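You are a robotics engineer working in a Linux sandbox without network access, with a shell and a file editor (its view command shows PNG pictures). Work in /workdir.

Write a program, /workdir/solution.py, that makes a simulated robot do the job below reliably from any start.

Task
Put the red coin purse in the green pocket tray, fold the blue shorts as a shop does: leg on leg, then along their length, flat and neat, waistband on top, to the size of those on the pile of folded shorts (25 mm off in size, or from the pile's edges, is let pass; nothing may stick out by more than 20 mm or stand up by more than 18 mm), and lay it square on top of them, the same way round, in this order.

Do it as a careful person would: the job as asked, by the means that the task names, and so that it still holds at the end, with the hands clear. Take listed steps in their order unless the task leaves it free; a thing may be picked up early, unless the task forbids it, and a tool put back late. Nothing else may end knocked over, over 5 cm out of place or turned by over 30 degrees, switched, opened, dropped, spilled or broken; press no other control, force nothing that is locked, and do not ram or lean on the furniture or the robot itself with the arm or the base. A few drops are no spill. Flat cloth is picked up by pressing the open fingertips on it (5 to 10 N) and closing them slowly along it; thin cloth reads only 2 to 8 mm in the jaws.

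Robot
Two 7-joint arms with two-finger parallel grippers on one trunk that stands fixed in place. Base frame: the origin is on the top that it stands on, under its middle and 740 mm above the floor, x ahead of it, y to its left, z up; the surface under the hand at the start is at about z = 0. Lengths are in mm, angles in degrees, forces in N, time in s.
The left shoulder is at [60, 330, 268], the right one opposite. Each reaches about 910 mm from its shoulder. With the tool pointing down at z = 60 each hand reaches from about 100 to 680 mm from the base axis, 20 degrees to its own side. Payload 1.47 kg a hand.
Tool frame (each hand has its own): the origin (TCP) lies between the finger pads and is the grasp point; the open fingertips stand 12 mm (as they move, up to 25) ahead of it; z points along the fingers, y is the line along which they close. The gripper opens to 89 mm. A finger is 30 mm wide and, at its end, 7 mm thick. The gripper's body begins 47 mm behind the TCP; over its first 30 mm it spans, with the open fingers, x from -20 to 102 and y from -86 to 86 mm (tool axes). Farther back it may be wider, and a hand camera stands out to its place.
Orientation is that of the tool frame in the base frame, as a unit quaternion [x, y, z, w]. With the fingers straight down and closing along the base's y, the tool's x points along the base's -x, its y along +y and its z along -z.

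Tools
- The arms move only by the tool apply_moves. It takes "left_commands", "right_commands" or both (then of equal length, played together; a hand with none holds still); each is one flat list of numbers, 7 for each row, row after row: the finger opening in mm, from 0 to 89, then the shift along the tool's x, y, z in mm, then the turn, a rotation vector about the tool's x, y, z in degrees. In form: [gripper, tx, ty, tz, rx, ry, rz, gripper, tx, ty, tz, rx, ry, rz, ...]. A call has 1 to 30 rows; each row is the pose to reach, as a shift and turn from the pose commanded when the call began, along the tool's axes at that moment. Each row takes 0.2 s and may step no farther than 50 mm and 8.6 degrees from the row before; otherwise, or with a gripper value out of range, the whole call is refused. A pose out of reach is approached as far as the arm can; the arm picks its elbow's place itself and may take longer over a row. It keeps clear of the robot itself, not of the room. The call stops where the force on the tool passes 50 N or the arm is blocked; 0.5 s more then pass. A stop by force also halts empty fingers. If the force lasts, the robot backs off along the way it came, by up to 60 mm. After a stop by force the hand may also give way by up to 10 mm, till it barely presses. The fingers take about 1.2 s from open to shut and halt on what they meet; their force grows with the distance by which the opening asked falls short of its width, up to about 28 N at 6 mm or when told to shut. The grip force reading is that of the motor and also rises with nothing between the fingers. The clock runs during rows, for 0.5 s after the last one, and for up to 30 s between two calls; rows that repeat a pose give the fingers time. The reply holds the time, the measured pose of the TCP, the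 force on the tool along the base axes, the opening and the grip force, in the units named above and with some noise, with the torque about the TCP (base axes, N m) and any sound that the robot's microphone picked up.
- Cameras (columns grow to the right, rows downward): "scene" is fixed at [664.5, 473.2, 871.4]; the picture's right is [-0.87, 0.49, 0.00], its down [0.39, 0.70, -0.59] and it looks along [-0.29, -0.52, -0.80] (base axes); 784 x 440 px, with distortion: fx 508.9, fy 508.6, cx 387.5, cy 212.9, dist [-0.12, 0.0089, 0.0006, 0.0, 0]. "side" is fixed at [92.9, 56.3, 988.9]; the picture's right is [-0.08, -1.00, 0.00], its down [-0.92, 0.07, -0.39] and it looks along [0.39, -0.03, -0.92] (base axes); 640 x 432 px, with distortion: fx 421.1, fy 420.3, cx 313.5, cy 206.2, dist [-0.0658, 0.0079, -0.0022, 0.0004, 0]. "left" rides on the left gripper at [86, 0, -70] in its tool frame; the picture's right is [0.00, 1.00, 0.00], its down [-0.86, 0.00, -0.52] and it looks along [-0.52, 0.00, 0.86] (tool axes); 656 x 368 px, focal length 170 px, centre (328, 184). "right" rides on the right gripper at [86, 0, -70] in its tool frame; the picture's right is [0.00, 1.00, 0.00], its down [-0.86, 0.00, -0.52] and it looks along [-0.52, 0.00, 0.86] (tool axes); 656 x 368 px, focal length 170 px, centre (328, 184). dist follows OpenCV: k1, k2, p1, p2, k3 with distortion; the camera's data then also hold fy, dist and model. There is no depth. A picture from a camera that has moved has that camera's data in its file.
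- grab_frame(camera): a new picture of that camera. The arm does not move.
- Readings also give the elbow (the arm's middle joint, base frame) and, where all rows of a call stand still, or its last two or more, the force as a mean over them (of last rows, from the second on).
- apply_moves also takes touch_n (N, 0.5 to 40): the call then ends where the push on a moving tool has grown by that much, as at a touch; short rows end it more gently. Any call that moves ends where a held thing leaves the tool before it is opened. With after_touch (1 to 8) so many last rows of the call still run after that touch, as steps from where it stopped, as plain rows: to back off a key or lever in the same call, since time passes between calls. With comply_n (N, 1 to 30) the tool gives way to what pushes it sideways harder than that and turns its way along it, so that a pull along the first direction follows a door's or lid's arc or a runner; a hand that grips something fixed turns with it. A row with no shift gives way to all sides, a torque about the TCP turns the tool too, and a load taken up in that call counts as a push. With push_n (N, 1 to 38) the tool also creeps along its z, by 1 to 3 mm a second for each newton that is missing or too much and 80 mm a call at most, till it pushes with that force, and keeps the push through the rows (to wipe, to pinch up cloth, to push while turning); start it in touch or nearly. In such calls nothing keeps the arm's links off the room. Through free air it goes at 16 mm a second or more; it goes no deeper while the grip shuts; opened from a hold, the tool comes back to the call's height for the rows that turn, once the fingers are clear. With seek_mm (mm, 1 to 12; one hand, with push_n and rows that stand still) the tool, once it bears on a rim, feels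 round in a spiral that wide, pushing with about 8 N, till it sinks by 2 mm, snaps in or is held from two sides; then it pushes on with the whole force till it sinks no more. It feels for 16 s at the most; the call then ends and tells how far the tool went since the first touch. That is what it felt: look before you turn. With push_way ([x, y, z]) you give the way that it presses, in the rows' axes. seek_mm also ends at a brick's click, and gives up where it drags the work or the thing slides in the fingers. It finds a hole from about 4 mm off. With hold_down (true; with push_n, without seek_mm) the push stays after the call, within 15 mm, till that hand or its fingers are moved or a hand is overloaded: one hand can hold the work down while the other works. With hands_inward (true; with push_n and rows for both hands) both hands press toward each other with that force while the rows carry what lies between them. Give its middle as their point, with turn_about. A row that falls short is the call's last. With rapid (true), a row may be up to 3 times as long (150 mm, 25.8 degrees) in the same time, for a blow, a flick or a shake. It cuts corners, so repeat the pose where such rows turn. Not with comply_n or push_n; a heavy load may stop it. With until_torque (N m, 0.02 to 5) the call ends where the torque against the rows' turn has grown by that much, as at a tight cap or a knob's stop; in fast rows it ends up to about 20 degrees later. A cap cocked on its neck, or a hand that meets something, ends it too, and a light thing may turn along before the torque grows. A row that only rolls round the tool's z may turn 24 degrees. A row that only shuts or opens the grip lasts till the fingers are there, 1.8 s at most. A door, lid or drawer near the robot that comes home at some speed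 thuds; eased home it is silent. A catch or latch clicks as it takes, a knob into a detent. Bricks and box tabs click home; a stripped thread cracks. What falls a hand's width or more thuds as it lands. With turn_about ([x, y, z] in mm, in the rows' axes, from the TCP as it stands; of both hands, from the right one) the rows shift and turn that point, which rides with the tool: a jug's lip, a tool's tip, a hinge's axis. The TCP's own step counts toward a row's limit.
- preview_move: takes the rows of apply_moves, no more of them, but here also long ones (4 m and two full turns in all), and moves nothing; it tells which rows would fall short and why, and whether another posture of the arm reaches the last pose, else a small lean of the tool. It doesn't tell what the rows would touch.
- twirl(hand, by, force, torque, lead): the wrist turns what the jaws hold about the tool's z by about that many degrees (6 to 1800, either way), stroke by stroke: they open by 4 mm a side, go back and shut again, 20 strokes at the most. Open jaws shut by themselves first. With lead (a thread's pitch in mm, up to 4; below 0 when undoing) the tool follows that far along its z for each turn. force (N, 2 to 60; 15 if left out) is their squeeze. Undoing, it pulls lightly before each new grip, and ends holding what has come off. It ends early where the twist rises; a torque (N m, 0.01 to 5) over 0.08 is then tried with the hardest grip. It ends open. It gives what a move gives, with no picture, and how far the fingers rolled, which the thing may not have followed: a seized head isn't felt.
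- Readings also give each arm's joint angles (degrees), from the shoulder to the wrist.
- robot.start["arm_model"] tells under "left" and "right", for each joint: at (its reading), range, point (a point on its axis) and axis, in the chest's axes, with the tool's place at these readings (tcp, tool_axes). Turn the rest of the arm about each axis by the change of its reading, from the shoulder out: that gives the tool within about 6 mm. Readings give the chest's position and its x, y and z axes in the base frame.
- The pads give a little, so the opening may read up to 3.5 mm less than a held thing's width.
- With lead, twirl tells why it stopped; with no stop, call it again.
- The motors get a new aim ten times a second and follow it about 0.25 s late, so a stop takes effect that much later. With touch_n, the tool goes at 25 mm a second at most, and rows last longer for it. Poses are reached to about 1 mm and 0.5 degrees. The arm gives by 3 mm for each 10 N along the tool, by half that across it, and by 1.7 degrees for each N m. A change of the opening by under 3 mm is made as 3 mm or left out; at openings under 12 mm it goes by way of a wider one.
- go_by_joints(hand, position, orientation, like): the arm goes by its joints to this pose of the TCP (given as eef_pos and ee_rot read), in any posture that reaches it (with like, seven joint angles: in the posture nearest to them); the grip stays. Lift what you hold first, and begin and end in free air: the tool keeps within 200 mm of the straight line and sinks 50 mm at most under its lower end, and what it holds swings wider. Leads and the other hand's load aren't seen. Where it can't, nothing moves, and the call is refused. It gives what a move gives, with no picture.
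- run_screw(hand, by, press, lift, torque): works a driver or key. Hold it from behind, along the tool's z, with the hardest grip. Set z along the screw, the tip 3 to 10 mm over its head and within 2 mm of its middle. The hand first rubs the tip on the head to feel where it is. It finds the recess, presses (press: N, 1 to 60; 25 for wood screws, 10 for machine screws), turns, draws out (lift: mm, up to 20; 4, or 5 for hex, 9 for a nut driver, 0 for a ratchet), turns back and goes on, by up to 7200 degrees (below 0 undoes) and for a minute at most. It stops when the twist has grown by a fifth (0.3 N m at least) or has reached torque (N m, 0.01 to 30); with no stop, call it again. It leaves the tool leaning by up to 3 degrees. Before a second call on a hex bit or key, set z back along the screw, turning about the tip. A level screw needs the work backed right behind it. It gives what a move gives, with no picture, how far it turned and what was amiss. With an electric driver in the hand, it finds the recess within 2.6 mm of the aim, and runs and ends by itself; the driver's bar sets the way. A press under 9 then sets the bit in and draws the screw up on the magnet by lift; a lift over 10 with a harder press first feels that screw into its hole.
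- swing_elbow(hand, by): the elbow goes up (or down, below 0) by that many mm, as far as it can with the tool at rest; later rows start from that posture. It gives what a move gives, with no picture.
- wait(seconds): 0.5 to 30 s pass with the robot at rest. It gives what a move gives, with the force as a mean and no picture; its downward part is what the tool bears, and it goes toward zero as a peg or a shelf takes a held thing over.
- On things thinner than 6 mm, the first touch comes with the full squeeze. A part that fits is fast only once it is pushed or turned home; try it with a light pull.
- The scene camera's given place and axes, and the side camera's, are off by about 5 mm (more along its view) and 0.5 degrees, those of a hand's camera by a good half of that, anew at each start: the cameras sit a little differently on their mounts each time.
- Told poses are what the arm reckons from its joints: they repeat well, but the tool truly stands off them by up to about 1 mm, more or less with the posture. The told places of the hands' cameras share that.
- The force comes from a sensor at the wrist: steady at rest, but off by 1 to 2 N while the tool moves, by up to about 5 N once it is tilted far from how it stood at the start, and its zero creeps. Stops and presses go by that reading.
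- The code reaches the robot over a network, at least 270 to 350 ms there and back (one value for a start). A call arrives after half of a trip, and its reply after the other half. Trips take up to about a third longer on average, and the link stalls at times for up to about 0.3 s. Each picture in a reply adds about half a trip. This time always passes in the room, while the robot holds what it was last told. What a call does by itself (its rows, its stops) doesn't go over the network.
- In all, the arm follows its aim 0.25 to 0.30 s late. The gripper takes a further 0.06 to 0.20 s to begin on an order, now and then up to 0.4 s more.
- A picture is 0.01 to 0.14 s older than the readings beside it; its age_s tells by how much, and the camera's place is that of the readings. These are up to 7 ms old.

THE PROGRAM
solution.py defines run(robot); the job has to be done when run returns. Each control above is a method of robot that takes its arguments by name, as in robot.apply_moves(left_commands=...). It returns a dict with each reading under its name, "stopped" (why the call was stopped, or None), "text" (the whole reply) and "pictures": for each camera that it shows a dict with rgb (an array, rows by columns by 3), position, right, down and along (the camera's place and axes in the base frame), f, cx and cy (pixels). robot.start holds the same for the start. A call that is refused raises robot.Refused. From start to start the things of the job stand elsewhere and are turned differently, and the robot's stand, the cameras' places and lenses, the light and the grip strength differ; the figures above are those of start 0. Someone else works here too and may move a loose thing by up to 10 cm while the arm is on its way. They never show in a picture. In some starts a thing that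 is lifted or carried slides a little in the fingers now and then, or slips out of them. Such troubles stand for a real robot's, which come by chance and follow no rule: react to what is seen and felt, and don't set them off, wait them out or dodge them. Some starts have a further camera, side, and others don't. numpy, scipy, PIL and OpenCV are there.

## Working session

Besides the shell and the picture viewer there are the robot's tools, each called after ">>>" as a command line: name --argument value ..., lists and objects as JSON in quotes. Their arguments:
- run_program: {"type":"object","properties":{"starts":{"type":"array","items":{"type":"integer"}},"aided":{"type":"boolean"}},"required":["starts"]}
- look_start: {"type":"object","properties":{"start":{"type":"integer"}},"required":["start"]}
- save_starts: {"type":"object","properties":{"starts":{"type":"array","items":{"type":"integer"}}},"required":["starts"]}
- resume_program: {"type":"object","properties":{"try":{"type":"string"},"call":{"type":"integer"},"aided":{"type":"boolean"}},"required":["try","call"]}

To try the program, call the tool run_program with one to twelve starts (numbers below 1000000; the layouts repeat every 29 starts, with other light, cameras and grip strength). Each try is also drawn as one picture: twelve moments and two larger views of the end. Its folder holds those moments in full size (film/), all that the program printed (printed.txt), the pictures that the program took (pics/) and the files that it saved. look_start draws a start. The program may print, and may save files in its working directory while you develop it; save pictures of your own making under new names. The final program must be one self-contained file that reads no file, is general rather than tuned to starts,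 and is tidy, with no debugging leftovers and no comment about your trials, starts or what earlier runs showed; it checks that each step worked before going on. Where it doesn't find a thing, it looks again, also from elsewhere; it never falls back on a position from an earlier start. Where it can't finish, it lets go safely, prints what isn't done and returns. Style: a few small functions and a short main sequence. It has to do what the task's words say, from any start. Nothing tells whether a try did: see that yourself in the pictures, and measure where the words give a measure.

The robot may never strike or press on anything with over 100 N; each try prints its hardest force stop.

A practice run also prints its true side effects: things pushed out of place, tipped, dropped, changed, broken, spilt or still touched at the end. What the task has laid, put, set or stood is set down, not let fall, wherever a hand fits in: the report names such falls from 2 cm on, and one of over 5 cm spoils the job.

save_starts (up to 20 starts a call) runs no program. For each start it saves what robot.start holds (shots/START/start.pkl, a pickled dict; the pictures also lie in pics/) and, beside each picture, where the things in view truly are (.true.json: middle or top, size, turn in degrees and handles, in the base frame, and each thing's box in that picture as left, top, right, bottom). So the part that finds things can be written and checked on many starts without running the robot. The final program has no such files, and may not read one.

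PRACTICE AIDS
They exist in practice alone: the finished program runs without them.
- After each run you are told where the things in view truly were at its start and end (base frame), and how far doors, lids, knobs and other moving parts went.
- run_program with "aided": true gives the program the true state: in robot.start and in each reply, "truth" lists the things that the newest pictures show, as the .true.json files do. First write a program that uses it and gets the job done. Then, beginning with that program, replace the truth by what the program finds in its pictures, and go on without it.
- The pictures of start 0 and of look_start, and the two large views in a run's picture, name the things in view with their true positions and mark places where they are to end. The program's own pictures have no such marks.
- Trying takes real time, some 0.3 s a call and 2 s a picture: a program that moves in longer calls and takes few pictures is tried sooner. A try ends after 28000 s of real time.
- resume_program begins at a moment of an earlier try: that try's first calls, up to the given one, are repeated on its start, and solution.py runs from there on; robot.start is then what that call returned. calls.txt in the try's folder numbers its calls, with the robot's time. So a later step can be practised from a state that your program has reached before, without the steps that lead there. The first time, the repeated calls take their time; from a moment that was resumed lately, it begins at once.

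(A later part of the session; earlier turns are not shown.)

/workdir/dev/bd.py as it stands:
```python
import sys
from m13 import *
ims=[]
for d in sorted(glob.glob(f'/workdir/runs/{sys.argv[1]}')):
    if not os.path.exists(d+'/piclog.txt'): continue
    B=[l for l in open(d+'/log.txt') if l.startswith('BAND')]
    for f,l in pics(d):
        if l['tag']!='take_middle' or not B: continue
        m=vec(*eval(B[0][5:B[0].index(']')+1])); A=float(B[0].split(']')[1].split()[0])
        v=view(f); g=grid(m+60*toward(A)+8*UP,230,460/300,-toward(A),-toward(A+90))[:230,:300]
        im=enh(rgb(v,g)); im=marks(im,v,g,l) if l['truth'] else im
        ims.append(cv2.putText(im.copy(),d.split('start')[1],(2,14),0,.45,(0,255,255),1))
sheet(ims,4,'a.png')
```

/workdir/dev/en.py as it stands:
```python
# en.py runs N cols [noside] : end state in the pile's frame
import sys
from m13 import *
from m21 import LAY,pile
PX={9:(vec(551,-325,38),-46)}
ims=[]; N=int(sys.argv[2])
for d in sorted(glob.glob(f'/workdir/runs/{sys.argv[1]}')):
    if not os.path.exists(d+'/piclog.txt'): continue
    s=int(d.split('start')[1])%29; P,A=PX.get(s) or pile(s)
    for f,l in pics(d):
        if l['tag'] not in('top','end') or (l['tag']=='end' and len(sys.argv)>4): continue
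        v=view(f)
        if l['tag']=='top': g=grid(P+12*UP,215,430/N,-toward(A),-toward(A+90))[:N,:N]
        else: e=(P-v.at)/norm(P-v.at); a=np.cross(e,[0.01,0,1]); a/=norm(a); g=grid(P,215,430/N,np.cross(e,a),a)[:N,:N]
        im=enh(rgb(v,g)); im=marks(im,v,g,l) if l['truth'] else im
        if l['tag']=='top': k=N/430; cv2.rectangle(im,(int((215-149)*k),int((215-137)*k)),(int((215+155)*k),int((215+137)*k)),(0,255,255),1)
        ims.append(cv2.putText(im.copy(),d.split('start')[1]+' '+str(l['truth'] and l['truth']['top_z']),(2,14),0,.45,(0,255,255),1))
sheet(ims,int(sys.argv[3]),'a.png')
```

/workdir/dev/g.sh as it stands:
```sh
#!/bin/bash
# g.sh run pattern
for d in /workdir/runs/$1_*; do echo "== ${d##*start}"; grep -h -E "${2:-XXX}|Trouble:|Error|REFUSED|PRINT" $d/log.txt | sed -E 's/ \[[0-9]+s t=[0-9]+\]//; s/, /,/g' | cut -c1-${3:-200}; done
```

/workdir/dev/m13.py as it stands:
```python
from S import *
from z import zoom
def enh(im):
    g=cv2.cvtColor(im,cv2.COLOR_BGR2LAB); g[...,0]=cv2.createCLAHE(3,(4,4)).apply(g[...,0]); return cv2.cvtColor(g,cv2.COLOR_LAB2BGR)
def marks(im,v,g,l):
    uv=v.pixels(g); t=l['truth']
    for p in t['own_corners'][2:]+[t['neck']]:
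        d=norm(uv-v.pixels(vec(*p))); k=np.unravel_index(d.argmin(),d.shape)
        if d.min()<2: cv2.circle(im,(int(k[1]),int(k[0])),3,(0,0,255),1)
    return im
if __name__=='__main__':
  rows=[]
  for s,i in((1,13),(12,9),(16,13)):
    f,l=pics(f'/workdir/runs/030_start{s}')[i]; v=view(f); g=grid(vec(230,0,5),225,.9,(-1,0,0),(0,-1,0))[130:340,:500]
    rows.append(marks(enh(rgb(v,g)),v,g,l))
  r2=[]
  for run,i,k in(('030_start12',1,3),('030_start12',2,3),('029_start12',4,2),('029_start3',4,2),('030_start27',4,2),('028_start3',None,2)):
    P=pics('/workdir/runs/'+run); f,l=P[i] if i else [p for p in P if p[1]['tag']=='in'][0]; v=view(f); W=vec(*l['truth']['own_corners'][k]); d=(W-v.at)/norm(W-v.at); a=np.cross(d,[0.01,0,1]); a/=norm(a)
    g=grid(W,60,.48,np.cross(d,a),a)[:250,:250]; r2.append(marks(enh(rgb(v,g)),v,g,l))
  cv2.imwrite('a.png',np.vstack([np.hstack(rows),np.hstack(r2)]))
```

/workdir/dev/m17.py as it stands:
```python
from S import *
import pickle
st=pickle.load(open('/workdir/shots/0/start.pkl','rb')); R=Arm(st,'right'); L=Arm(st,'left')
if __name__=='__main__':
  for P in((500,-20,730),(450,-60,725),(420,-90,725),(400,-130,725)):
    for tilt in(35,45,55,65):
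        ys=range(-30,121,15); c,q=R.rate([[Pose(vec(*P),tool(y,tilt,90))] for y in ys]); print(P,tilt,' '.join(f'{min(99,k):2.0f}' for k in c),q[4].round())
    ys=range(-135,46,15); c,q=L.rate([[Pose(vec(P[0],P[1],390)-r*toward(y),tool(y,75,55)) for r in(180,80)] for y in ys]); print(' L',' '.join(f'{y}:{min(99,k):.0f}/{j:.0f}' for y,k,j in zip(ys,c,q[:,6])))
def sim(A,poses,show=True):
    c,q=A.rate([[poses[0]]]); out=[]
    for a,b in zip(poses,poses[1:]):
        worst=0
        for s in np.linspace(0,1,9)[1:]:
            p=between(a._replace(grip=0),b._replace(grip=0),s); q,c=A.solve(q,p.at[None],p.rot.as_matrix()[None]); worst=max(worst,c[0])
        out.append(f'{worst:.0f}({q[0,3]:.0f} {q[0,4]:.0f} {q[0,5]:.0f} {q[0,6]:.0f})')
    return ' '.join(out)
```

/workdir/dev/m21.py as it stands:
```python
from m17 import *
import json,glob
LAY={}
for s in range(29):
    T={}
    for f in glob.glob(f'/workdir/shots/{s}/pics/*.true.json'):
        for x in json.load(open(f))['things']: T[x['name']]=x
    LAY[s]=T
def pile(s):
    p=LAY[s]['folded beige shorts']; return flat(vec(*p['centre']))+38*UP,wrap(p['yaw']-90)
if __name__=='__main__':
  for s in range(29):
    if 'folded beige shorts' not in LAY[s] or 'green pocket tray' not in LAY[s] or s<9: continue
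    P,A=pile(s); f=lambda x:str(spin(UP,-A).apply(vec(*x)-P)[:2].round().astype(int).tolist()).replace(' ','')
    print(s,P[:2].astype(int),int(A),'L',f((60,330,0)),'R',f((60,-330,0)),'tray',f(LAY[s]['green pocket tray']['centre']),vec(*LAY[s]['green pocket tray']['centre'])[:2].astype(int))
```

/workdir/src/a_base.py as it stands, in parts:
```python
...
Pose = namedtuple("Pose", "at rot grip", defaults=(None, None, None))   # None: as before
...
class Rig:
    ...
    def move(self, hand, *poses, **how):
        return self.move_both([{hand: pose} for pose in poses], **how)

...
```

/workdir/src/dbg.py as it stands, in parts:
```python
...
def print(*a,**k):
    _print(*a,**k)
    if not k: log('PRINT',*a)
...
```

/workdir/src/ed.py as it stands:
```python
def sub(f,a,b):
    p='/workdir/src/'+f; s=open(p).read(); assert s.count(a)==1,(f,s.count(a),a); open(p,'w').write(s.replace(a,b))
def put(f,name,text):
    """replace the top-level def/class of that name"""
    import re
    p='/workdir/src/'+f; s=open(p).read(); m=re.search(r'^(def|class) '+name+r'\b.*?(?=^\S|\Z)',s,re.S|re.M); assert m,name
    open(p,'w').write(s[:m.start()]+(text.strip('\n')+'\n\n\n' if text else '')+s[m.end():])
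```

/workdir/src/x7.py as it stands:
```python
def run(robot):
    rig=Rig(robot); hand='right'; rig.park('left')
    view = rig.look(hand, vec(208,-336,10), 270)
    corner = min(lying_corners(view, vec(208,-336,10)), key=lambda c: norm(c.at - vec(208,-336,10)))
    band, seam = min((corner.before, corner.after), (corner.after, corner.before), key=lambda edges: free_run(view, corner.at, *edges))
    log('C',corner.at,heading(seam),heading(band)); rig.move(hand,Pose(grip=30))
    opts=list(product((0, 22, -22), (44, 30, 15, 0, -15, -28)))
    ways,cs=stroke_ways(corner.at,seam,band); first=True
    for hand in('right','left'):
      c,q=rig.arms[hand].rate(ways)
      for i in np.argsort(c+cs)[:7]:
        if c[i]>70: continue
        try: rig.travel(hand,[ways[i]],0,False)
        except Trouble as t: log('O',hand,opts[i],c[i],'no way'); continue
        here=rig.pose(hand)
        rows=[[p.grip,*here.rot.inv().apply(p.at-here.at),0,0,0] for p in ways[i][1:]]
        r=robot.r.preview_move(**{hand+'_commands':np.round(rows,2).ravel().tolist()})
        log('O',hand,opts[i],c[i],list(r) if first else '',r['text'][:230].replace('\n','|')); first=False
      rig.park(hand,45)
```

>>> run_program --starts '[0,1,2,9,12,14,17,19,20]' --aided true

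```text
start 0: the program ran to its end; ended at 167 s after 72 calls; force stops 0; side effects: din shorts is still touched; picture: runs/081_start0/film.png
truly, at the start (base frame, mm): red coin purse middle [443.0, -11.0, 10.0], turned 171.0 degrees; din dish top [364.0, 203.0, 4.0], turned 165.0 degrees; blue shorts middle [676.0, -215.0, 34.0], its own corners (two of the hem, then the upper outer ends) [[723.0, -214.0, 1.0], [683.0, -90.0, 1.0], [582.0, -116.0, 5.0], [592.0, -266.0, 2.0]], the middle of its top edge [638.0, -146.0, 1.0], 18% lying open; green pocket tray middle [364.0, 203.0, 11.0], turned 165.0 degrees; folded beige shorts middle [619.0, 225.0, 30.0], turned 91.0 degrees; folded grey shorts middle [638.0, 239.0, 14.0], turned 88.0 degrees; linen board middle [621.0, 229.0, 3.0], turned 90.0 degrees
truly, at the end (base frame, mm): red coin purse middle [359.0, 174.0, 14.0], turned -104.0 degrees; din dish top [363.0, 200.0, 4.0], turned 166.0 degrees; blue shorts middle [589.0, 48.0, 228.0], its own corners (two of the hem, then the upper outer ends) [[548.0, -62.0, 2.0], [584.0, 148.0, 40.0], [527.0, 129.0, 334.0], [525.0, 127.0, 331.0]], the middle of its top edge [533.0, 38.0, 458.0], 13% lying open; folded beige shorts middle [619.0, 225.0, 30.0], turned 91.0 degrees; folded grey shorts middle [638.0, 239.0, 14.0], turned 88.0 degrees; linen board middle [621.0, 229.0, 3.0], turned 90.0 degrees; green pocket tray middle [363.0, 200.0, 11.0], turned 166.0 degrees

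start 1: the program ran to its end; ended at 71 s after 37 calls; force stops 0; side effects: none; picture: runs/081_start1/film.png
truly, at the start (base frame, mm): red coin purse middle [208.0, -128.0, 10.0], turned 142.0 degrees; din dish top [370.0, 121.0, 4.0], turned 149.0 degrees; blue shorts middle [295.0, -381.0, 34.0], its own corners (two of the hem, then the upper outer ends) [[320.0, -421.0, 1.0], [405.0, -323.0, 1.0], [331.0, -250.0, 6.0], [208.0, -336.0, 2.0]], the middle of its top edge [334.0, -313.0, 1.0], 18% lying open; folded beige shorts middle [517.0, -83.0, 30.0], turned 44.0 degrees; folded grey shorts middle [539.0, -88.0, 14.0], turned 41.0 degrees; linen board middle [522.0, -82.0, 3.0], turned 43.0 degrees; green pocket tray middle [370.0, 121.0, 11.0], turned 149.0 degrees
truly, at the end (base frame, mm): red coin purse middle [369.0, 122.0, 14.0], turned 59.0 degrees; din dish top [370.0, 121.0, 4.0], turned 149.0 degrees; blue shorts middle [295.0, -381.0, 34.0], its own corners (two of the hem, then the upper outer ends) [[320.0, -421.0, 1.0], [405.0, -323.0, 1.0], [331.0, -250.0, 6.0], [208.0, -336.0, 2.0]], the middle of its top edge [334.0, -313.0, 1.0], 18% lying open; folded beige shorts middle [517.0, -83.0, 30.0], turned 44.0 degrees; folded grey shorts middle [539.0, -88.0, 14.0], turned 41.0 degrees; linen board middle [522.0, -82.0, 3.0], turned 43.0 degrees

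start 2: the program ran to its end; ended at 206 s after 97 calls; force stops 0; side effects: none; picture: runs/081_start2/film.png
truly, at the start (base frame, mm): red coin purse middle [323.0, -221.0, 10.0], turned 144.0 degrees; din dish top [438.0, 50.0, 4.0], turned 126.0 degrees; blue shorts middle [325.0, -497.0, 34.0], its own corners (two of the hem, then the upper outer ends) [[351.0, -536.0, 1.0], [434.0, -436.0, 1.0], [357.0, -365.0, 5.0], [237.0, -455.0, 2.0]], the middle of its top edge [362.0, -428.0, 1.0], 18% lying open; green pocket tray middle [438.0, 50.0, 11.0], turned 126.0 degrees; folded beige shorts middle [599.0, -144.0, 30.0], turned 50.0 degrees; folded grey shorts middle [620.0, -147.0, 14.0], turned 48.0 degrees; linen board middle [604.0, -142.0, 3.0], turned 49.0 degrees
truly, at the end (base frame, mm): red coin purse middle [438.0, 51.0, 14.0], turned -144.0 degrees; din dish top [438.0, 50.0, 4.0], turned 126.0 degrees; blue shorts middle [569.0, -172.0, 50.0], its own corners (two of the hem, then the upper outer ends) [[612.0, 8.0, 40.0], [655.0, -40.0, 40.0], [494.0, -53.0, 54.0], [483.0, -44.0, 37.0]], the middle of its top edge [372.0, -182.0, 41.0], 33% lying open; folded beige shorts middle [599.0, -144.0, 30.0], turned 50.0 degrees; folded grey shorts middle [620.0, -147.0, 14.0], turned 48.0 degrees; linen board middle [604.0, -142.0, 3.0], turned 49.0 degrees; green pocket tray middle [438.0, 50.0, 11.0], turned 126.0 degrees

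start 9: the program ran to its end; ended at 211 s after 98 calls; force stops 0; side effects: none; picture: runs/081_start9/film.png
truly, at the start (base frame, mm): red coin purse middle [280.0, -371.0, 10.0], turned 152.0 degrees; din dish top [370.0, -146.0, 4.0], turned 143.0 degrees; blue shorts middle [264.0, -629.0, 34.0], its own corners (two of the hem, then the upper outer ends) [[294.0, -665.0, 1.0], [364.0, -555.0, 1.0], [279.0, -494.0, 5.0], [171.0, -597.0, 2.0]], the middle of its top edge [292.0, -556.0, 1.0], 18% lying open; green pocket tray middle [370.0, -146.0, 11.0], turned 143.0 degrees
truly, at the end (base frame, mm): red coin purse middle [367.0, -142.0, 14.0], turned -127.0 degrees; din dish top [370.0, -146.0, 4.0], turned 143.0 degrees; blue shorts middle [532.0, -344.0, 54.0], its own corners (two of the hem, then the upper outer ends) [[610.0, -159.0, 30.0], [589.0, -232.0, 40.0], [483.0, -234.0, 53.0], [471.0, -210.0, 42.0]], the middle of its top edge [342.0, -334.0, 44.0], 30% lying open; folded beige shorts middle [551.0, -325.0, 30.0], turned 44.0 degrees; folded grey shorts middle [573.0, -331.0, 14.0], turned 41.0 degrees; linen board middle [556.0, -324.0, 3.0], turned 42.0 degrees; green pocket tray middle [370.0, -146.0, 11.0], turned 143.0 degrees

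start 12: the program ran to its end; ended at 181 s after 85 calls; force stops 0; side effects: none; picture: runs/081_start12/film.png
truly, at the start (base frame, mm): red coin purse middle [381.0, -217.0, 10.0], turned 143.0 degrees; din dish top [463.0, -66.0, 4.0], turned 125.0 degrees; blue shorts middle [375.0, -540.0, 34.0], its own corners (two of the hem, then the upper outer ends) [[389.0, -584.0, 1.0], [496.0, -511.0, 1.0], [442.0, -422.0, 5.0], [302.0, -475.0, 2.0]], the middle of its top edge [429.0, -484.0, 1.0], 18% lying open; green pocket tray middle [463.0, -66.0, 11.0], turned 125.0 degrees; folded beige shorts middle [666.0, -202.0, 30.0], turned 48.0 degrees; folded grey shorts middle [688.0, -206.0, 14.0], turned 46.0 degrees; linen board middle [670.0, -201.0, 3.0], turned 47.0 degrees
truly, at the end (base frame, mm): red coin purse middle [463.0, -63.0, 14.0], turned -146.0 degrees; din dish top [463.0, -65.0, 4.0], turned 125.0 degrees; blue shorts middle [649.0, -216.0, 51.0], its own corners (two of the hem, then the upper outer ends) [[700.0, -35.0, 16.0], [727.0, -91.0, 40.0], [555.0, -101.0, 50.0], [563.0, -96.0, 37.0]], the middle of its top edge [452.0, -241.0, 44.0], 32% lying open; folded beige shorts middle [666.0, -202.0, 30.0], turned 48.0 degrees; folded grey shorts middle [688.0, -206.0, 14.0], turned 46.0 degrees; linen board middle [670.0, -201.0, 3.0], turned 47.0 degrees; green pocket tray middle [463.0, -65.0, 11.0], turned 125.0 degrees

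start 14: the program ran to its end; ended at 168 s after 74 calls; force stops 0; side effects: din shorts is still touched; picture: runs/081_start14/film.png
truly, at the start (base frame, mm): red coin purse middle [485.0, -38.0, 10.0], turned -164.0 degrees; din dish top [382.0, 175.0, 4.0], turned 180.0 degrees; blue shorts middle [681.0, -211.0, 34.0], its own corners (two of the hem, then the upper outer ends) [[727.0, -218.0, 1.0], [709.0, -89.0, 1.0], [605.0, -97.0, 5.0], [589.0, -246.0, 2.0]], the middle of its top edge [655.0, -137.0, 1.0], 18% lying open; green pocket tray middle [382.0, 175.0, 11.0], turned 180.0 degrees; folded beige shorts middle [617.0, 209.0, 30.0], turned 91.0 degrees; folded grey shorts middle [635.0, 224.0, 14.0], turned 88.0 degrees; linen board middle [619.0, 213.0, 3.0], turned 90.0 degrees
truly, at the end (base frame, mm): red coin purse middle [382.0, 175.0, 14.0], turned -90.0 degrees; din dish top [382.0, 175.0, 4.0], turned 180.0 degrees; blue shorts middle [599.0, 49.0, 248.0], its own corners (two of the hem, then the upper outer ends) [[581.0, -3.0, 1.0], [602.0, 100.0, 40.0], [544.0, 137.0, 372.0], [531.0, 136.0, 366.0]], the middle of its top edge [535.0, 30.0, 477.0], 11% lying open; folded beige shorts middle [617.0, 209.0, 30.0], turned 91.0 degrees; folded grey shorts middle [635.0, 224.0, 14.0], turned 88.0 degrees; linen board middle [619.0, 213.0, 3.0], turned 90.0 degrees; green pocket tray middle [382.0, 175.0, 11.0], turned 180.0 degrees

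start 17: the program ran to its end; ended at 215 s after 97 calls; force stops 0; side effects: din shorts is still touched; picture: runs/081_start17/film.png
truly, at the start (base frame, mm): red coin purse middle [237.0, -163.0, 10.0], turned 149.0 degrees; din dish top [370.0, 65.0, 4.0], turned 125.0 degrees; blue shorts middle [262.0, -485.0, 34.0], its own corners (two of the hem, then the upper outer ends) [[292.0, -520.0, 1.0], [362.0, -411.0, 1.0], [278.0, -350.0, 5.0], [169.0, -453.0, 2.0]], the middle of its top edge [291.0, -412.0, 1.0], 18% lying open; folded beige shorts middle [519.0, -139.0, 30.0], turned 48.0 degrees; green pocket tray middle [370.0, 65.0, 11.0], turned 125.0 degrees; folded grey shorts middle [541.0, -143.0, 14.0], turned 45.0 degrees; linen board middle [524.0, -138.0, 3.0], turned 46.0 degrees
truly, at the end (base frame, mm): red coin purse middle [349.0, 49.0, 14.0], turned -145.0 degrees; din dish top [370.0, 65.0, 4.0], turned 125.0 degrees; blue shorts middle [585.0, 35.0, 226.0], its own corners (two of the hem, then the upper outer ends) [[481.0, -104.0, 52.0], [648.0, 45.0, -49.0], [525.0, 129.0, 332.0], [523.0, 127.0, 325.0]], the middle of its top edge [529.0, 36.0, 455.0], 15% lying open; green pocket tray middle [370.0, 65.0, 11.0], turned 125.0 degrees; folded beige shorts middle [519.0, -139.0, 30.0], turned 48.0 degrees; folded grey shorts middle [541.0, -143.0, 14.0], turned 45.0 degrees; linen board middle [524.0, -138.0, 3.0], turned 46.0 degrees

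start 19: the program ran to its end; ended at 191 s after 86 calls; force stops 0; side effects: none; picture: runs/081_start19/film.png
truly, at the start (base frame, mm): red coin purse middle [289.0, -393.0, 10.0], turned 109.0 degrees; din dish top [383.0, -159.0, 4.0], turned 123.0 degrees; blue shorts middle [270.0, -654.0, 34.0], its own corners (two of the hem, then the upper outer ends) [[280.0, -700.0, 1.0], [394.0, -636.0, 1.0], [348.0, -543.0, 5.0], [203.0, -583.0, 2.0]], the middle of its top edge [330.0, -604.0, 1.0], 18% lying open; green pocket tray middle [383.0, -159.0, 11.0], turned 123.0 degrees; folded beige shorts middle [571.0, -310.0, 30.0], turned 46.0 degrees; folded grey shorts middle [595.0, -313.0, 14.0], turned 43.0 degrees; linen board middle [576.0, -309.0, 3.0], turned 45.0 degrees
truly, at the end (base frame, mm): red coin purse middle [397.0, -149.0, 14.0], turned 34.0 degrees; din dish top [384.0, -158.0, 4.0], turned 123.0 degrees; blue shorts middle [557.0, -342.0, 53.0], its own corners (two of the hem, then the upper outer ends) [[630.0, -166.0, 53.0], [611.0, -230.0, 43.0], [500.0, -228.0, 54.0], [471.0, -211.0, 38.0]], the middle of its top edge [358.0, -347.0, 51.0], 30% lying open; folded beige shorts middle [571.0, -310.0, 30.0], turned 46.0 degrees; folded grey shorts middle [595.0, -313.0, 14.0], turned 43.0 degrees; linen board middle [576.0, -309.0, 3.0], turned 45.0 degrees; green pocket tray middle [384.0, -158.0, 11.0], turned 123.0 degrees

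start 20: the program ran to its end; ended at 192 s after 86 calls; force stops 0; side effects: none; picture: runs/081_start20/film.png
truly, at the start (base frame, mm): red coin purse middle [322.0, -308.0, 10.0], turned 124.0 degrees; din dish top [377.0, -142.0, 4.0], turned 143.0 degrees; blue shorts middle [304.0, -615.0, 34.0], its own corners (two of the hem, then the upper outer ends) [[320.0, -659.0, 1.0], [424.0, -581.0, 1.0], [367.0, -494.0, 5.0], [229.0, -552.0, 2.0]], the middle of its top edge [357.0, -557.0, 1.0], 18% lying open; green pocket tray middle [377.0, -142.0, 11.0], turned 143.0 degrees; folded beige shorts middle [596.0, -276.0, 30.0], turned 43.0 degrees; folded grey shorts middle [617.0, -283.0, 14.0], turned 41.0 degrees; linen board middle [600.0, -275.0, 3.0], turned 42.0 degrees
truly, at the end (base frame, mm): red coin purse middle [375.0, -143.0, 14.0], turned 53.0 degrees; din dish top [377.0, -142.0, 4.0], turned 143.0 degrees; blue shorts middle [583.0, -300.0, 54.0], its own corners (two of the hem, then the upper outer ends) [[661.0, -126.0, 48.0], [671.0, -174.0, 39.0], [524.0, -184.0, 55.0], [505.0, -170.0, 41.0]], the middle of its top edge [385.0, -304.0, 53.0], 31% lying open; folded beige shorts middle [596.0, -276.0, 30.0], turned 43.0 degrees; folded grey shorts middle [617.0, -283.0, 14.0], turned 41.0 degrees; linen board middle [600.0, -275.0, 3.0], turned 42.0 degrees; green pocket tray middle [377.0, -142.0, 11.0], turned 143.0 degrees
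```

```bash
cd /workdir/dev; ./g.sh 081 "^(PICK|WTOOL|SPAN|HANG|END)" 170; python3 en.py '081_*' 260 5 x
```

```text
== 0
PICK right 1.0
WTOOL 71 [[-17,-3,-8],[-17,1,-10],[170,-6,-34]] 6.7
<run_path>.Trouble: a hand could not reach its place
== 1
#29 pick_corner REFUSED it found no way there; nothing moved right [208,-337,138] [80,-51,-30,172,-42,99,161]
#35 pick_corner REFUSED it found no way there; nothing moved right [208,-337,138] [80,-51,-30,172,-42,99,161]
<run_path>.Trouble: the right arm found no way
== 12
PICK right 1.0
WTOOL 70 [[-21,-2,-7],[-27,6,-4],[164,-3,-35]] 7.2
SPAN 157.95
HANG [[-76,141,42],[-22,132,50],[-109,153,473],[-105,159,467],[-144,-12,530]] box [-116,-86] [-10,187] top 568.0
END [[-84,150,-22],[-26,126,2],[-148,4,12],[-145,13,-1],[-131,-169,6]] box [-131,-169] [126,145] top 79.0
== 14
PICK right 1.0
WTOOL 73 [[-16,-2,5],[-18,-1,-10],[167,-6,-37]] 6.5
<run_path>.Trouble: a hand could not reach its place
== 17
PICK right -1.0
WTOOL 96 [[-18,-3,-6],[-21,5,-9],[167,-3,-38]] 6.9
<run_path>.Trouble: a hand could not reach its place
== 19
PICK right 1.0
WTOOL 71 [[-16,-2,8],[-14,0,-20],[169,-6,-35]] 6.0
SPAN 149.81
HANG [[-68,138,52],[-32,101,31],[-94,142,472],[-122,133,468],[-148,-17,523]] box [-122,-110] [-10,138] top 561.0
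END [[-62,147,15],[-30,89,5],[-110,12,16],[-143,4,0],[-128,-173,13]] box [-128,-173] [129,147] top 91.0
== 2
PICK right -1.0
WTOOL 82 [[-17,-2,15],[-18,-3,-6],[166,-1,-36]] 6.8
SPAN 150.02
HANG [[-96,122,43],[-29,110,43],[-91,141,477],[-115,134,476],[-144,-16,524]] box [-127,-101] [-23,171] top 564.0
END [[-86,130,2],[-22,121,2],[-137,8,16],[-152,8,-1],[-148,-169,3]] box [-148,-171] [139,125] top 79.0
== 20
PICK right 1.0
WTOOL 71 [[-16,-3,3],[-16,-1,-17],[169,-10,-29]] 5.2
SPAN 149.35
HANG [[-70,144,48],[-23,121,34],[-103,138,470],[-122,132,467],[-142,-18,522]] box [-147,-74] [-5,154] top 560.0
END [[-65,155,10],[-23,130,1],[-116,15,17],[-139,11,3],[-122,-168,15]] box [-126,-170] [139,160] top 84.0
== 9
PICK right 1.0
WTOOL 83 [[-16,-2,11],[-23,5,-13],[159,0,-32]] 5.6
SPAN 149.95
HANG [[-81,135,52],[-38,95,30],[-93,142,473],[-118,141,460],[-146,-11,511]] box [-113,-107] [-24,185] top 560.0
END [[-77,158,-8],[-37,93,2],[-108,14,15],[-134,21,4],[-130,-158,6]] box [-128,-163] [117,156] top 96.0
```

View /workdir/dev/a.png

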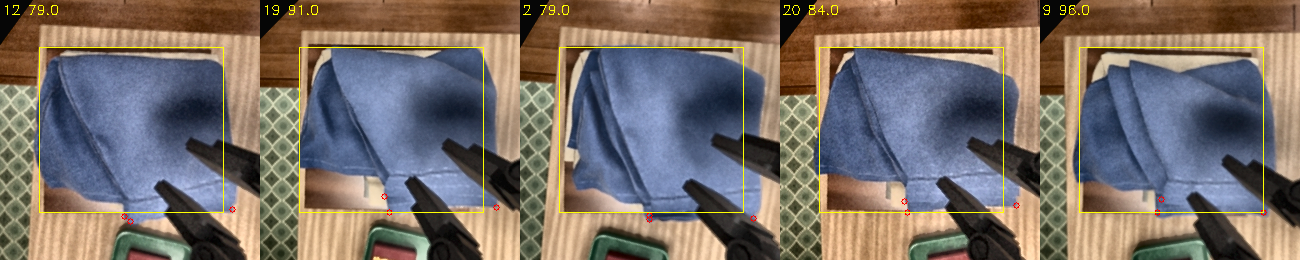

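```bash
cd /workdir/runs; F='s/ \[[0-9]+s t=[0-9]+\]//'; for s in 0 14; do grep -A1 -E "^#.* stretch_band L" 081_start$s/log.txt | sed -E "$F" | cut -c1-330; done; grep -E "^#.* (stretch_band|run|release) L" 081_start20/log.txt | sed -E "$F"| cut -c1-200; grep -A1 -E "pick_corner|park" 081_start1/log.txt | grep -v "^--" | sed -E "$F"| cut -c1-140 | tail -16 | head -9; grep -E "^#[3-8] " 080_start1/log.txt | sed -E "$F"| cut -c1-110; cd ../dev; ./g.sh 081 "^(EST|GRIP)" 90 | tr '\n' ' '
```

```text
#72 stretch_band L(537 121 346) o=6.7 F(-1 -0 -1) q(28 -8 17 140 -110 68 102) R(570 35 451) o=5.6 F(-0 -0 -1) q(25 43 32 22 -17 106 41) 
      ! ['right hand out of reach, approached as far as the arm can: row 8 (row 8: the arm is stretched; short by 16.0 mm and 2.0 degrees)']
#74 stretch_band L(543 125 382) o=6.5 F(-0 0 -1) q(29 -11 14 138 -113 67 94) R(573 23 473) o=7.9 F(-0 -1 -1) q(24 42 31 20 -15 106 42) 
      ! ['right hand out of reach, approached as far as the arm can: row 9 (row 9: the arm is stretched; short by 19.0 mm and 3.0 degrees)']
#72 stretch_band L(613 -122 512) o=5.6 F(-9 -1 4) q(86 18 -55 87 -137 12 83) R(492 -214 552) o=5.6 F(7 3 -3) q(62 -40 -27 114 -36 58 111) 
#75 stretch_band L(613 -122 511) o=5.2 F(-5 1 4) q(75 15 -40 88 -137 14 78) stopped in row 4 (left hand): the force on the tool changed by as much as was asked; the commanded p
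#77 run L(646 -332 288) o=5.2 F(-3 1 3) q(59 65 -29 39 -128 12 66) R(546 -462 287) o=5.6 F(1 0 -1) q(58 -64 -80 140 -22 21 42) 
#81 run L(518 -199 67) o=5.2 F(-4 -1 4) q(55 42 -8 93 -128 11 41) R(412 -321 72) o=5.6 F(1 2 -0) q(33 -12 -36 162 121 17 -60) 
#82 release L(477 -171 196) o=22.4 F(-1 0 2) q(34 21 18 107 -36 26 -56) R(369 -345 201) o=21.6 F(0 -0 -1) q(-13 -46 4 164 21 47 40) 
#1 park* R(385 -387 430) o=88.8 F(-0 0 0) q(-25 -55 8 139 13 62 -11) 
#2 look* L(331 144 201) o=88.8 F(0 -1 -0) q(48 -46 -15 166 -19 37 14) 
#20 park* L(384 388 430) o=88.8 F(-0 -0 0) q(6 -56 -9 139 -14 62 12) 
#21 look* R(464 -124 320) o=88.8 F(-0 -0 0) q(18 -22 8 132 5 47 -4) 
#27 pick_corner* R(210 -334 138) o=88.8 F(-0 0 -0) q(1 -40 42 166 -6 78 134) 
#29 pick_corner REFUSED it found no way there; nothing moved right [208, -337, 138] [80, -51, -30, 172, -42, 99, 161]
#30 pick_corner* R(209 -344 138) o=88.8 F(0 0 0) q(-10 -44 -19 168 4 78 -143) 
#32 park* R(385 -387 430) o=88.8 F(-0 0 0) q(-26 -55 8 139 13 62 -11) 
#33 pick_corner* R(211 -334 138) o=88.8 F(0 -0 -0) q(1 -41 41 167 -6 78 134) 
#3   pic0 right look [[320,-421,1],[405,-323,1],[331,-250,6],[208,-336,2],[334,-313,1]] 115.0
#4 run R(210 -284 182) o=29.7 F(0 -0 0) q(25 -58 16 166 -6 84 126) 
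#5 run* R(211 -335 137) o=29.7 F(-0 0 0) q(-10 -45 51 166 1 78 128) 
#6 run* R(208 -338 138) o=29.7 F(-0 -0 0) q(57 -44 -7 173 -33 88 150) 
#7 run* R(209 -344 139) o=29.7 F(-0 -0 0) q(-11 -45 -19 168 4 78 -141) 
#8 park* R(293 -563 430) o=29.7 F(-0 0 -0) q(-62 -56 9 139 14 62 -12) 
== 0 EST 0 -60.13 181.46 [-2,9,-2] GRIP [-26,-2,3] 3.6 CW2 190 CW3 194 <run_path>.Trouble: a hand could not reach its place == 1 #29 pick_corner REFUSED it found no way there; nothing moved right [208,-337,138] [80,-51, #35 pick_corner REFUSED it found no way there; nothing moved right [208,-337,138] [80,-51, <run_path>.Trouble: the right arm found no way == 12 EST 0 -58.77 181.38 [-10,20,-1] GRIP [-29,-4,-2] 3.2 CW2 194 CW3 194 == 14 EST 0 -46.4 176.88 [-6,29,0] GRIP [-24,-3,11] 3.1 CW2 189 CW3 194 <run_path>.Trouble: a hand could not reach its place == 17 EST 0 -38.94 107.65 [84,92,5] EST 55.0 -100.86 154.14 [-14,10,7] EST 62.0 -96.24 164.48 [-9,-1,7] GRIP [-19,0,-9] 4.0 CW2 192 CW3 177 <run_path>.Trouble: a hand could not reach its place == 19 EST 0 -45.45 187.33 [-13,18,2] GRIP [-21,-1,-11] 3.2 CW2 182 CW3 194 == 2 EST 0 -41.56 104.82 [75,89,2] EST 55.0 -95.56 151.02 [-2,1,4] GRIP [-23,1,-12] 3.5 CW2 193 CW3 188 == 20 EST 0 -46.99 182.49 [-5,22,-1] GRIP [-27,-6,-8] 4.1 CW2 189 CW3 194 == 9 EST 0 -101.64 178.32 [-8,5,0] EST 47.63 -66.81 214.83 [-14,12,4] GRIP [-20,1,-2] 3.1 CW2 191 CW3 183 
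```

```bash
cd /workdir/src; cat > /tmp/e.py <<'E'
import sys; sys.path.insert(0,'/workdir/src')
from ed import *
sub('c_corner.py','product((0, 22, -22), (44, 30, 15, 0, -15, -28))','product((0, 22, -22, 40, -40), (44, 30, 15, 0, -15, -28, -42))')
sub('x7.py','product((0, 22, -22), (44, 30, 15, 0, -15, -28))','product((0, 22, -22, 40, -40), (44, 30, 15, 0, -15, -28, -42))')
sub('x7.py',"; rig.move(hand,Pose(grip=30))","")
sub('x7.py',"in('right','left')","in('right',)")
sub('x7.py',"[:7]","[:12]")
sub('x7.py',"[ways[i]],0","[ways[i][:1]],0")
sub('x7.py',"list(r) if first else '',r['text'][:230]","r['text'][25:115]")
E
python3 /tmp/e.py; ./mk x7.py
```

```text
(no output)
```

>>> run_program --starts '[1]' --aided true

```text
start 1: the program ran to its end; ended at 43 s after 22 calls; force stops 0; side effects: none; picture: runs/082_start1/film.png
truly, at the start (base frame, mm): red coin purse middle [208.0, -128.0, 10.0], turned 142.0 degrees; din dish top [370.0, 121.0, 4.0], turned 149.0 degrees; blue shorts middle [295.0, -381.0, 34.0], its own corners (two of the hem, then the upper outer ends) [[320.0, -421.0, 1.0], [405.0, -323.0, 1.0], [331.0, -250.0, 6.0], [208.0, -336.0, 2.0]], the middle of its top edge [334.0, -313.0, 1.0], 18% lying open; folded beige shorts middle [517.0, -83.0, 30.0], turned 44.0 degrees; folded grey shorts middle [539.0, -88.0, 14.0], turned 41.0 degrees; linen board middle [522.0, -82.0, 3.0], turned 43.0 degrees; green pocket tray middle [370.0, 121.0, 11.0], turned 149.0 degrees
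truly, at the end (base frame, mm): red coin purse middle [208.0, -128.0, 10.0], turned 142.0 degrees; din dish top [370.0, 121.0, 4.0], turned 149.0 degrees; blue shorts middle [295.0, -381.0, 34.0], its own corners (two of the hem, then the upper outer ends) [[320.0, -421.0, 1.0], [405.0, -323.0, 1.0], [331.0, -250.0, 6.0], [208.0, -336.0, 2.0]], the middle of its top edge [334.0, -313.0, 1.0], 18% lying open
```

```bash
cd /workdir/dev; ./g.sh 082 "^(O|C) " 200; cat > t6.py <<'E'
from m21 import *
for s in range(29):
    L_=LAY[s]
    w=[x for k,x in L_.items() if k=='blue shorts']
    p=pile(s) if 'folded beige shorts' in L_ else None
    print(s,w and np.array(w[0]['own_corners'][3][:2]).astype(int),p and (p[0][:2].astype(int),int(p[1])),end='; ')
E
python3 t6.py | sed 's/array//g; s/  */ /g'; cat S.py
```

```text
== 1
C [196,-334,10] -84.09 8.71
O right (-22,44) 27.75 rt: row 1,2,3 (row 1: the arm would meet the robot's body; short by 59.0 mm and 0.0 degr
O right (-40,44) 19.11 rt: row 1,2 (row 1: the arm would meet the robot's body; short by 49.0 mm and 0.0 degrees
O right (0,-42) 28.01 rt: row 1,2,3 (row 1: the arm would meet the robot's body; short by 59.0 mm and 0.0 degr
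O right (22,-42) 17.38 rt: row 1 (row 1: the arm would meet the robot's body; short by 41.0 mm and 0.0 degrees; a
#8 run REFUSED it found no way there; nothing moved right [208,-338,138] [37,-46,15,174,-22,82,138]
O right (0,44) 58.44 no way
O right (-40,30) 39.75 rt: row 1,2 (row 1: the arm would meet the robot's body; short by 57.0 mm and 0.0 degrees
O right (40,-42) 22.87 
O right (22,-28) 42.79 rt: row 1,2 (row 1: the arm would meet the robot's body; short by 55.0 mm and 0.0 degrees
O right (40,-28) 39.37 rt: row 1 (row 1: the arm would meet the robot's body; short by 11.0 mm and 0.0 degrees; a
#13 run REFUSED it found no way there; nothing moved right [208,-345,138] [-69,-49,11,174,35,90,-149]
O right (-22,-42) 53.59 no way
0 [ 592 -266] (([619, 225]), 1); 1 [ 208 -336] (([517, -83]), -46); 2 [ 237 -455] (([ 599, -144]), -40); 3 [ 325 -671] (([ 655, -358]), -47); 4 [ 324 -600] (([ 664, -282]), -41); 5 [ 542 -229] (([619, 233]), 0); 6 [ 228 -547] (([ 582, -308]), -43); 7 [ 258 -581] (([ 586, -278]), -45); 8 [ 247 -432] (([ 635, -178]), -45); 9 [ 171 -597] None; 10 [ 282 -555] (([ 632, -239]), -43); 11 [ 229 -598] (([ 580, -292]), -41); 12 [ 302 -475] (([ 666, -202]), -42); 13 [ 349 -478] (([ 655, -219]), -44); 14 [ 589 -246] (([617, 209]), 1); 15 [ 201 -637] (([ 562, -313]), -45); 16 [737 212] (([422, 592]), 49); 17 [ 169 -453] (([ 519, -139]), -42); 18 [ 575 -230] (([625, 218]), 2); 19 [ 203 -583] (([ 571, -310]), -44); 20 [ 229 -552] (([ 596, -276]), -47); 21 [ 295 -606] (([ 653, -359]), -41); 22 [ 238 -546] None; 23 [ 602 -249] (([617, 227]), 2); 24 [ 206 -587] (([ 600, -291]), -42); 25 [ 331 -551] None; 26 [ 210 -494] (([ 582, -220]), -44); 27 [ 80 -483] (([ 502, -516]), -91); 28 [ 314 -513] (([ 636, -254]), -43); import glob as _g
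from w import *
for _f in sorted(_g.glob('/workdir/src/[a-h]_*.py')): exec(compile(open(_f).read(),_f,'exec'))
def view(f,o=89): return View(loadpic(f),o if f.endswith(("left.png","right.png")) else None)
def rgb(v,points): return v.sample(np.ascontiguousarray(v.rgb[:,:,::-1]),points,0)
```

```bash
cd /workdir/dev; ./g.sh 081 "^(BAND|TENT)" 90 | grep -v -E "REFUSED|Trouble" | tr '\n' ' ' | sed 's/==/\n/g'; python3 bd.py '081_*'
```

```text
 0 BAND [227,17,0] 3.35 [[4,184,10],[-16,-171,19],[-4,0,2]] TENT [[-54,9,-181],[-43,-32,-176],[-35,6,5]] 5.6 
 1 
 12 BAND [214,21,0] -3.11 [[15,190,7],[3,-180,20],[-2,0,2]] TENT [[-54,29,-179],[-52,-23,-179],[-37,5,2]] 8.1 
 14 BAND [228,15,0] 2.11 [[5,186,9],[-12,-177,18],[-5,2,2]] TENT [[-47,5,-179],[-47,-39,-175],[-39,6,3]] 7.7 
 17 BAND [228,1,0] 6.1 [[-4,187,6],[-5,-168,17],[-4,-2,2]] TENT [[-51,34,-178],[-62,-17,-162],[-39,4,5]] 5.9 
 19 BAND [217,44,0] -10.36 [[2,185,10],[-2,-183,16],[-4,3,2]] TENT [[-40,18,-176],[-54,-33,-173],[-37,6,4]] 6.0 
 2 BAND [193,3,0] 6.17 [[20,190,7],[12,-173,19],[1,-4,2]] TENT [[-49,53,-171],[-64,-2,-167],[-38,0,4]] 7.7 
 20 BAND [219,29,0] -12.01 [[9,189,10],[-4,-181,15],[0,3,2]] TENT [[-42,36,-178],[-57,-22,-175],[-30,10,4]] 5.6 
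 9 BAND [221,17,0] -11.38 [[3,187,6],[1,-178,16],[1,-7,2]] TENT [[-41,27,-180],[-61,-13,-173],[-36,1,-5]] 5.9 
```

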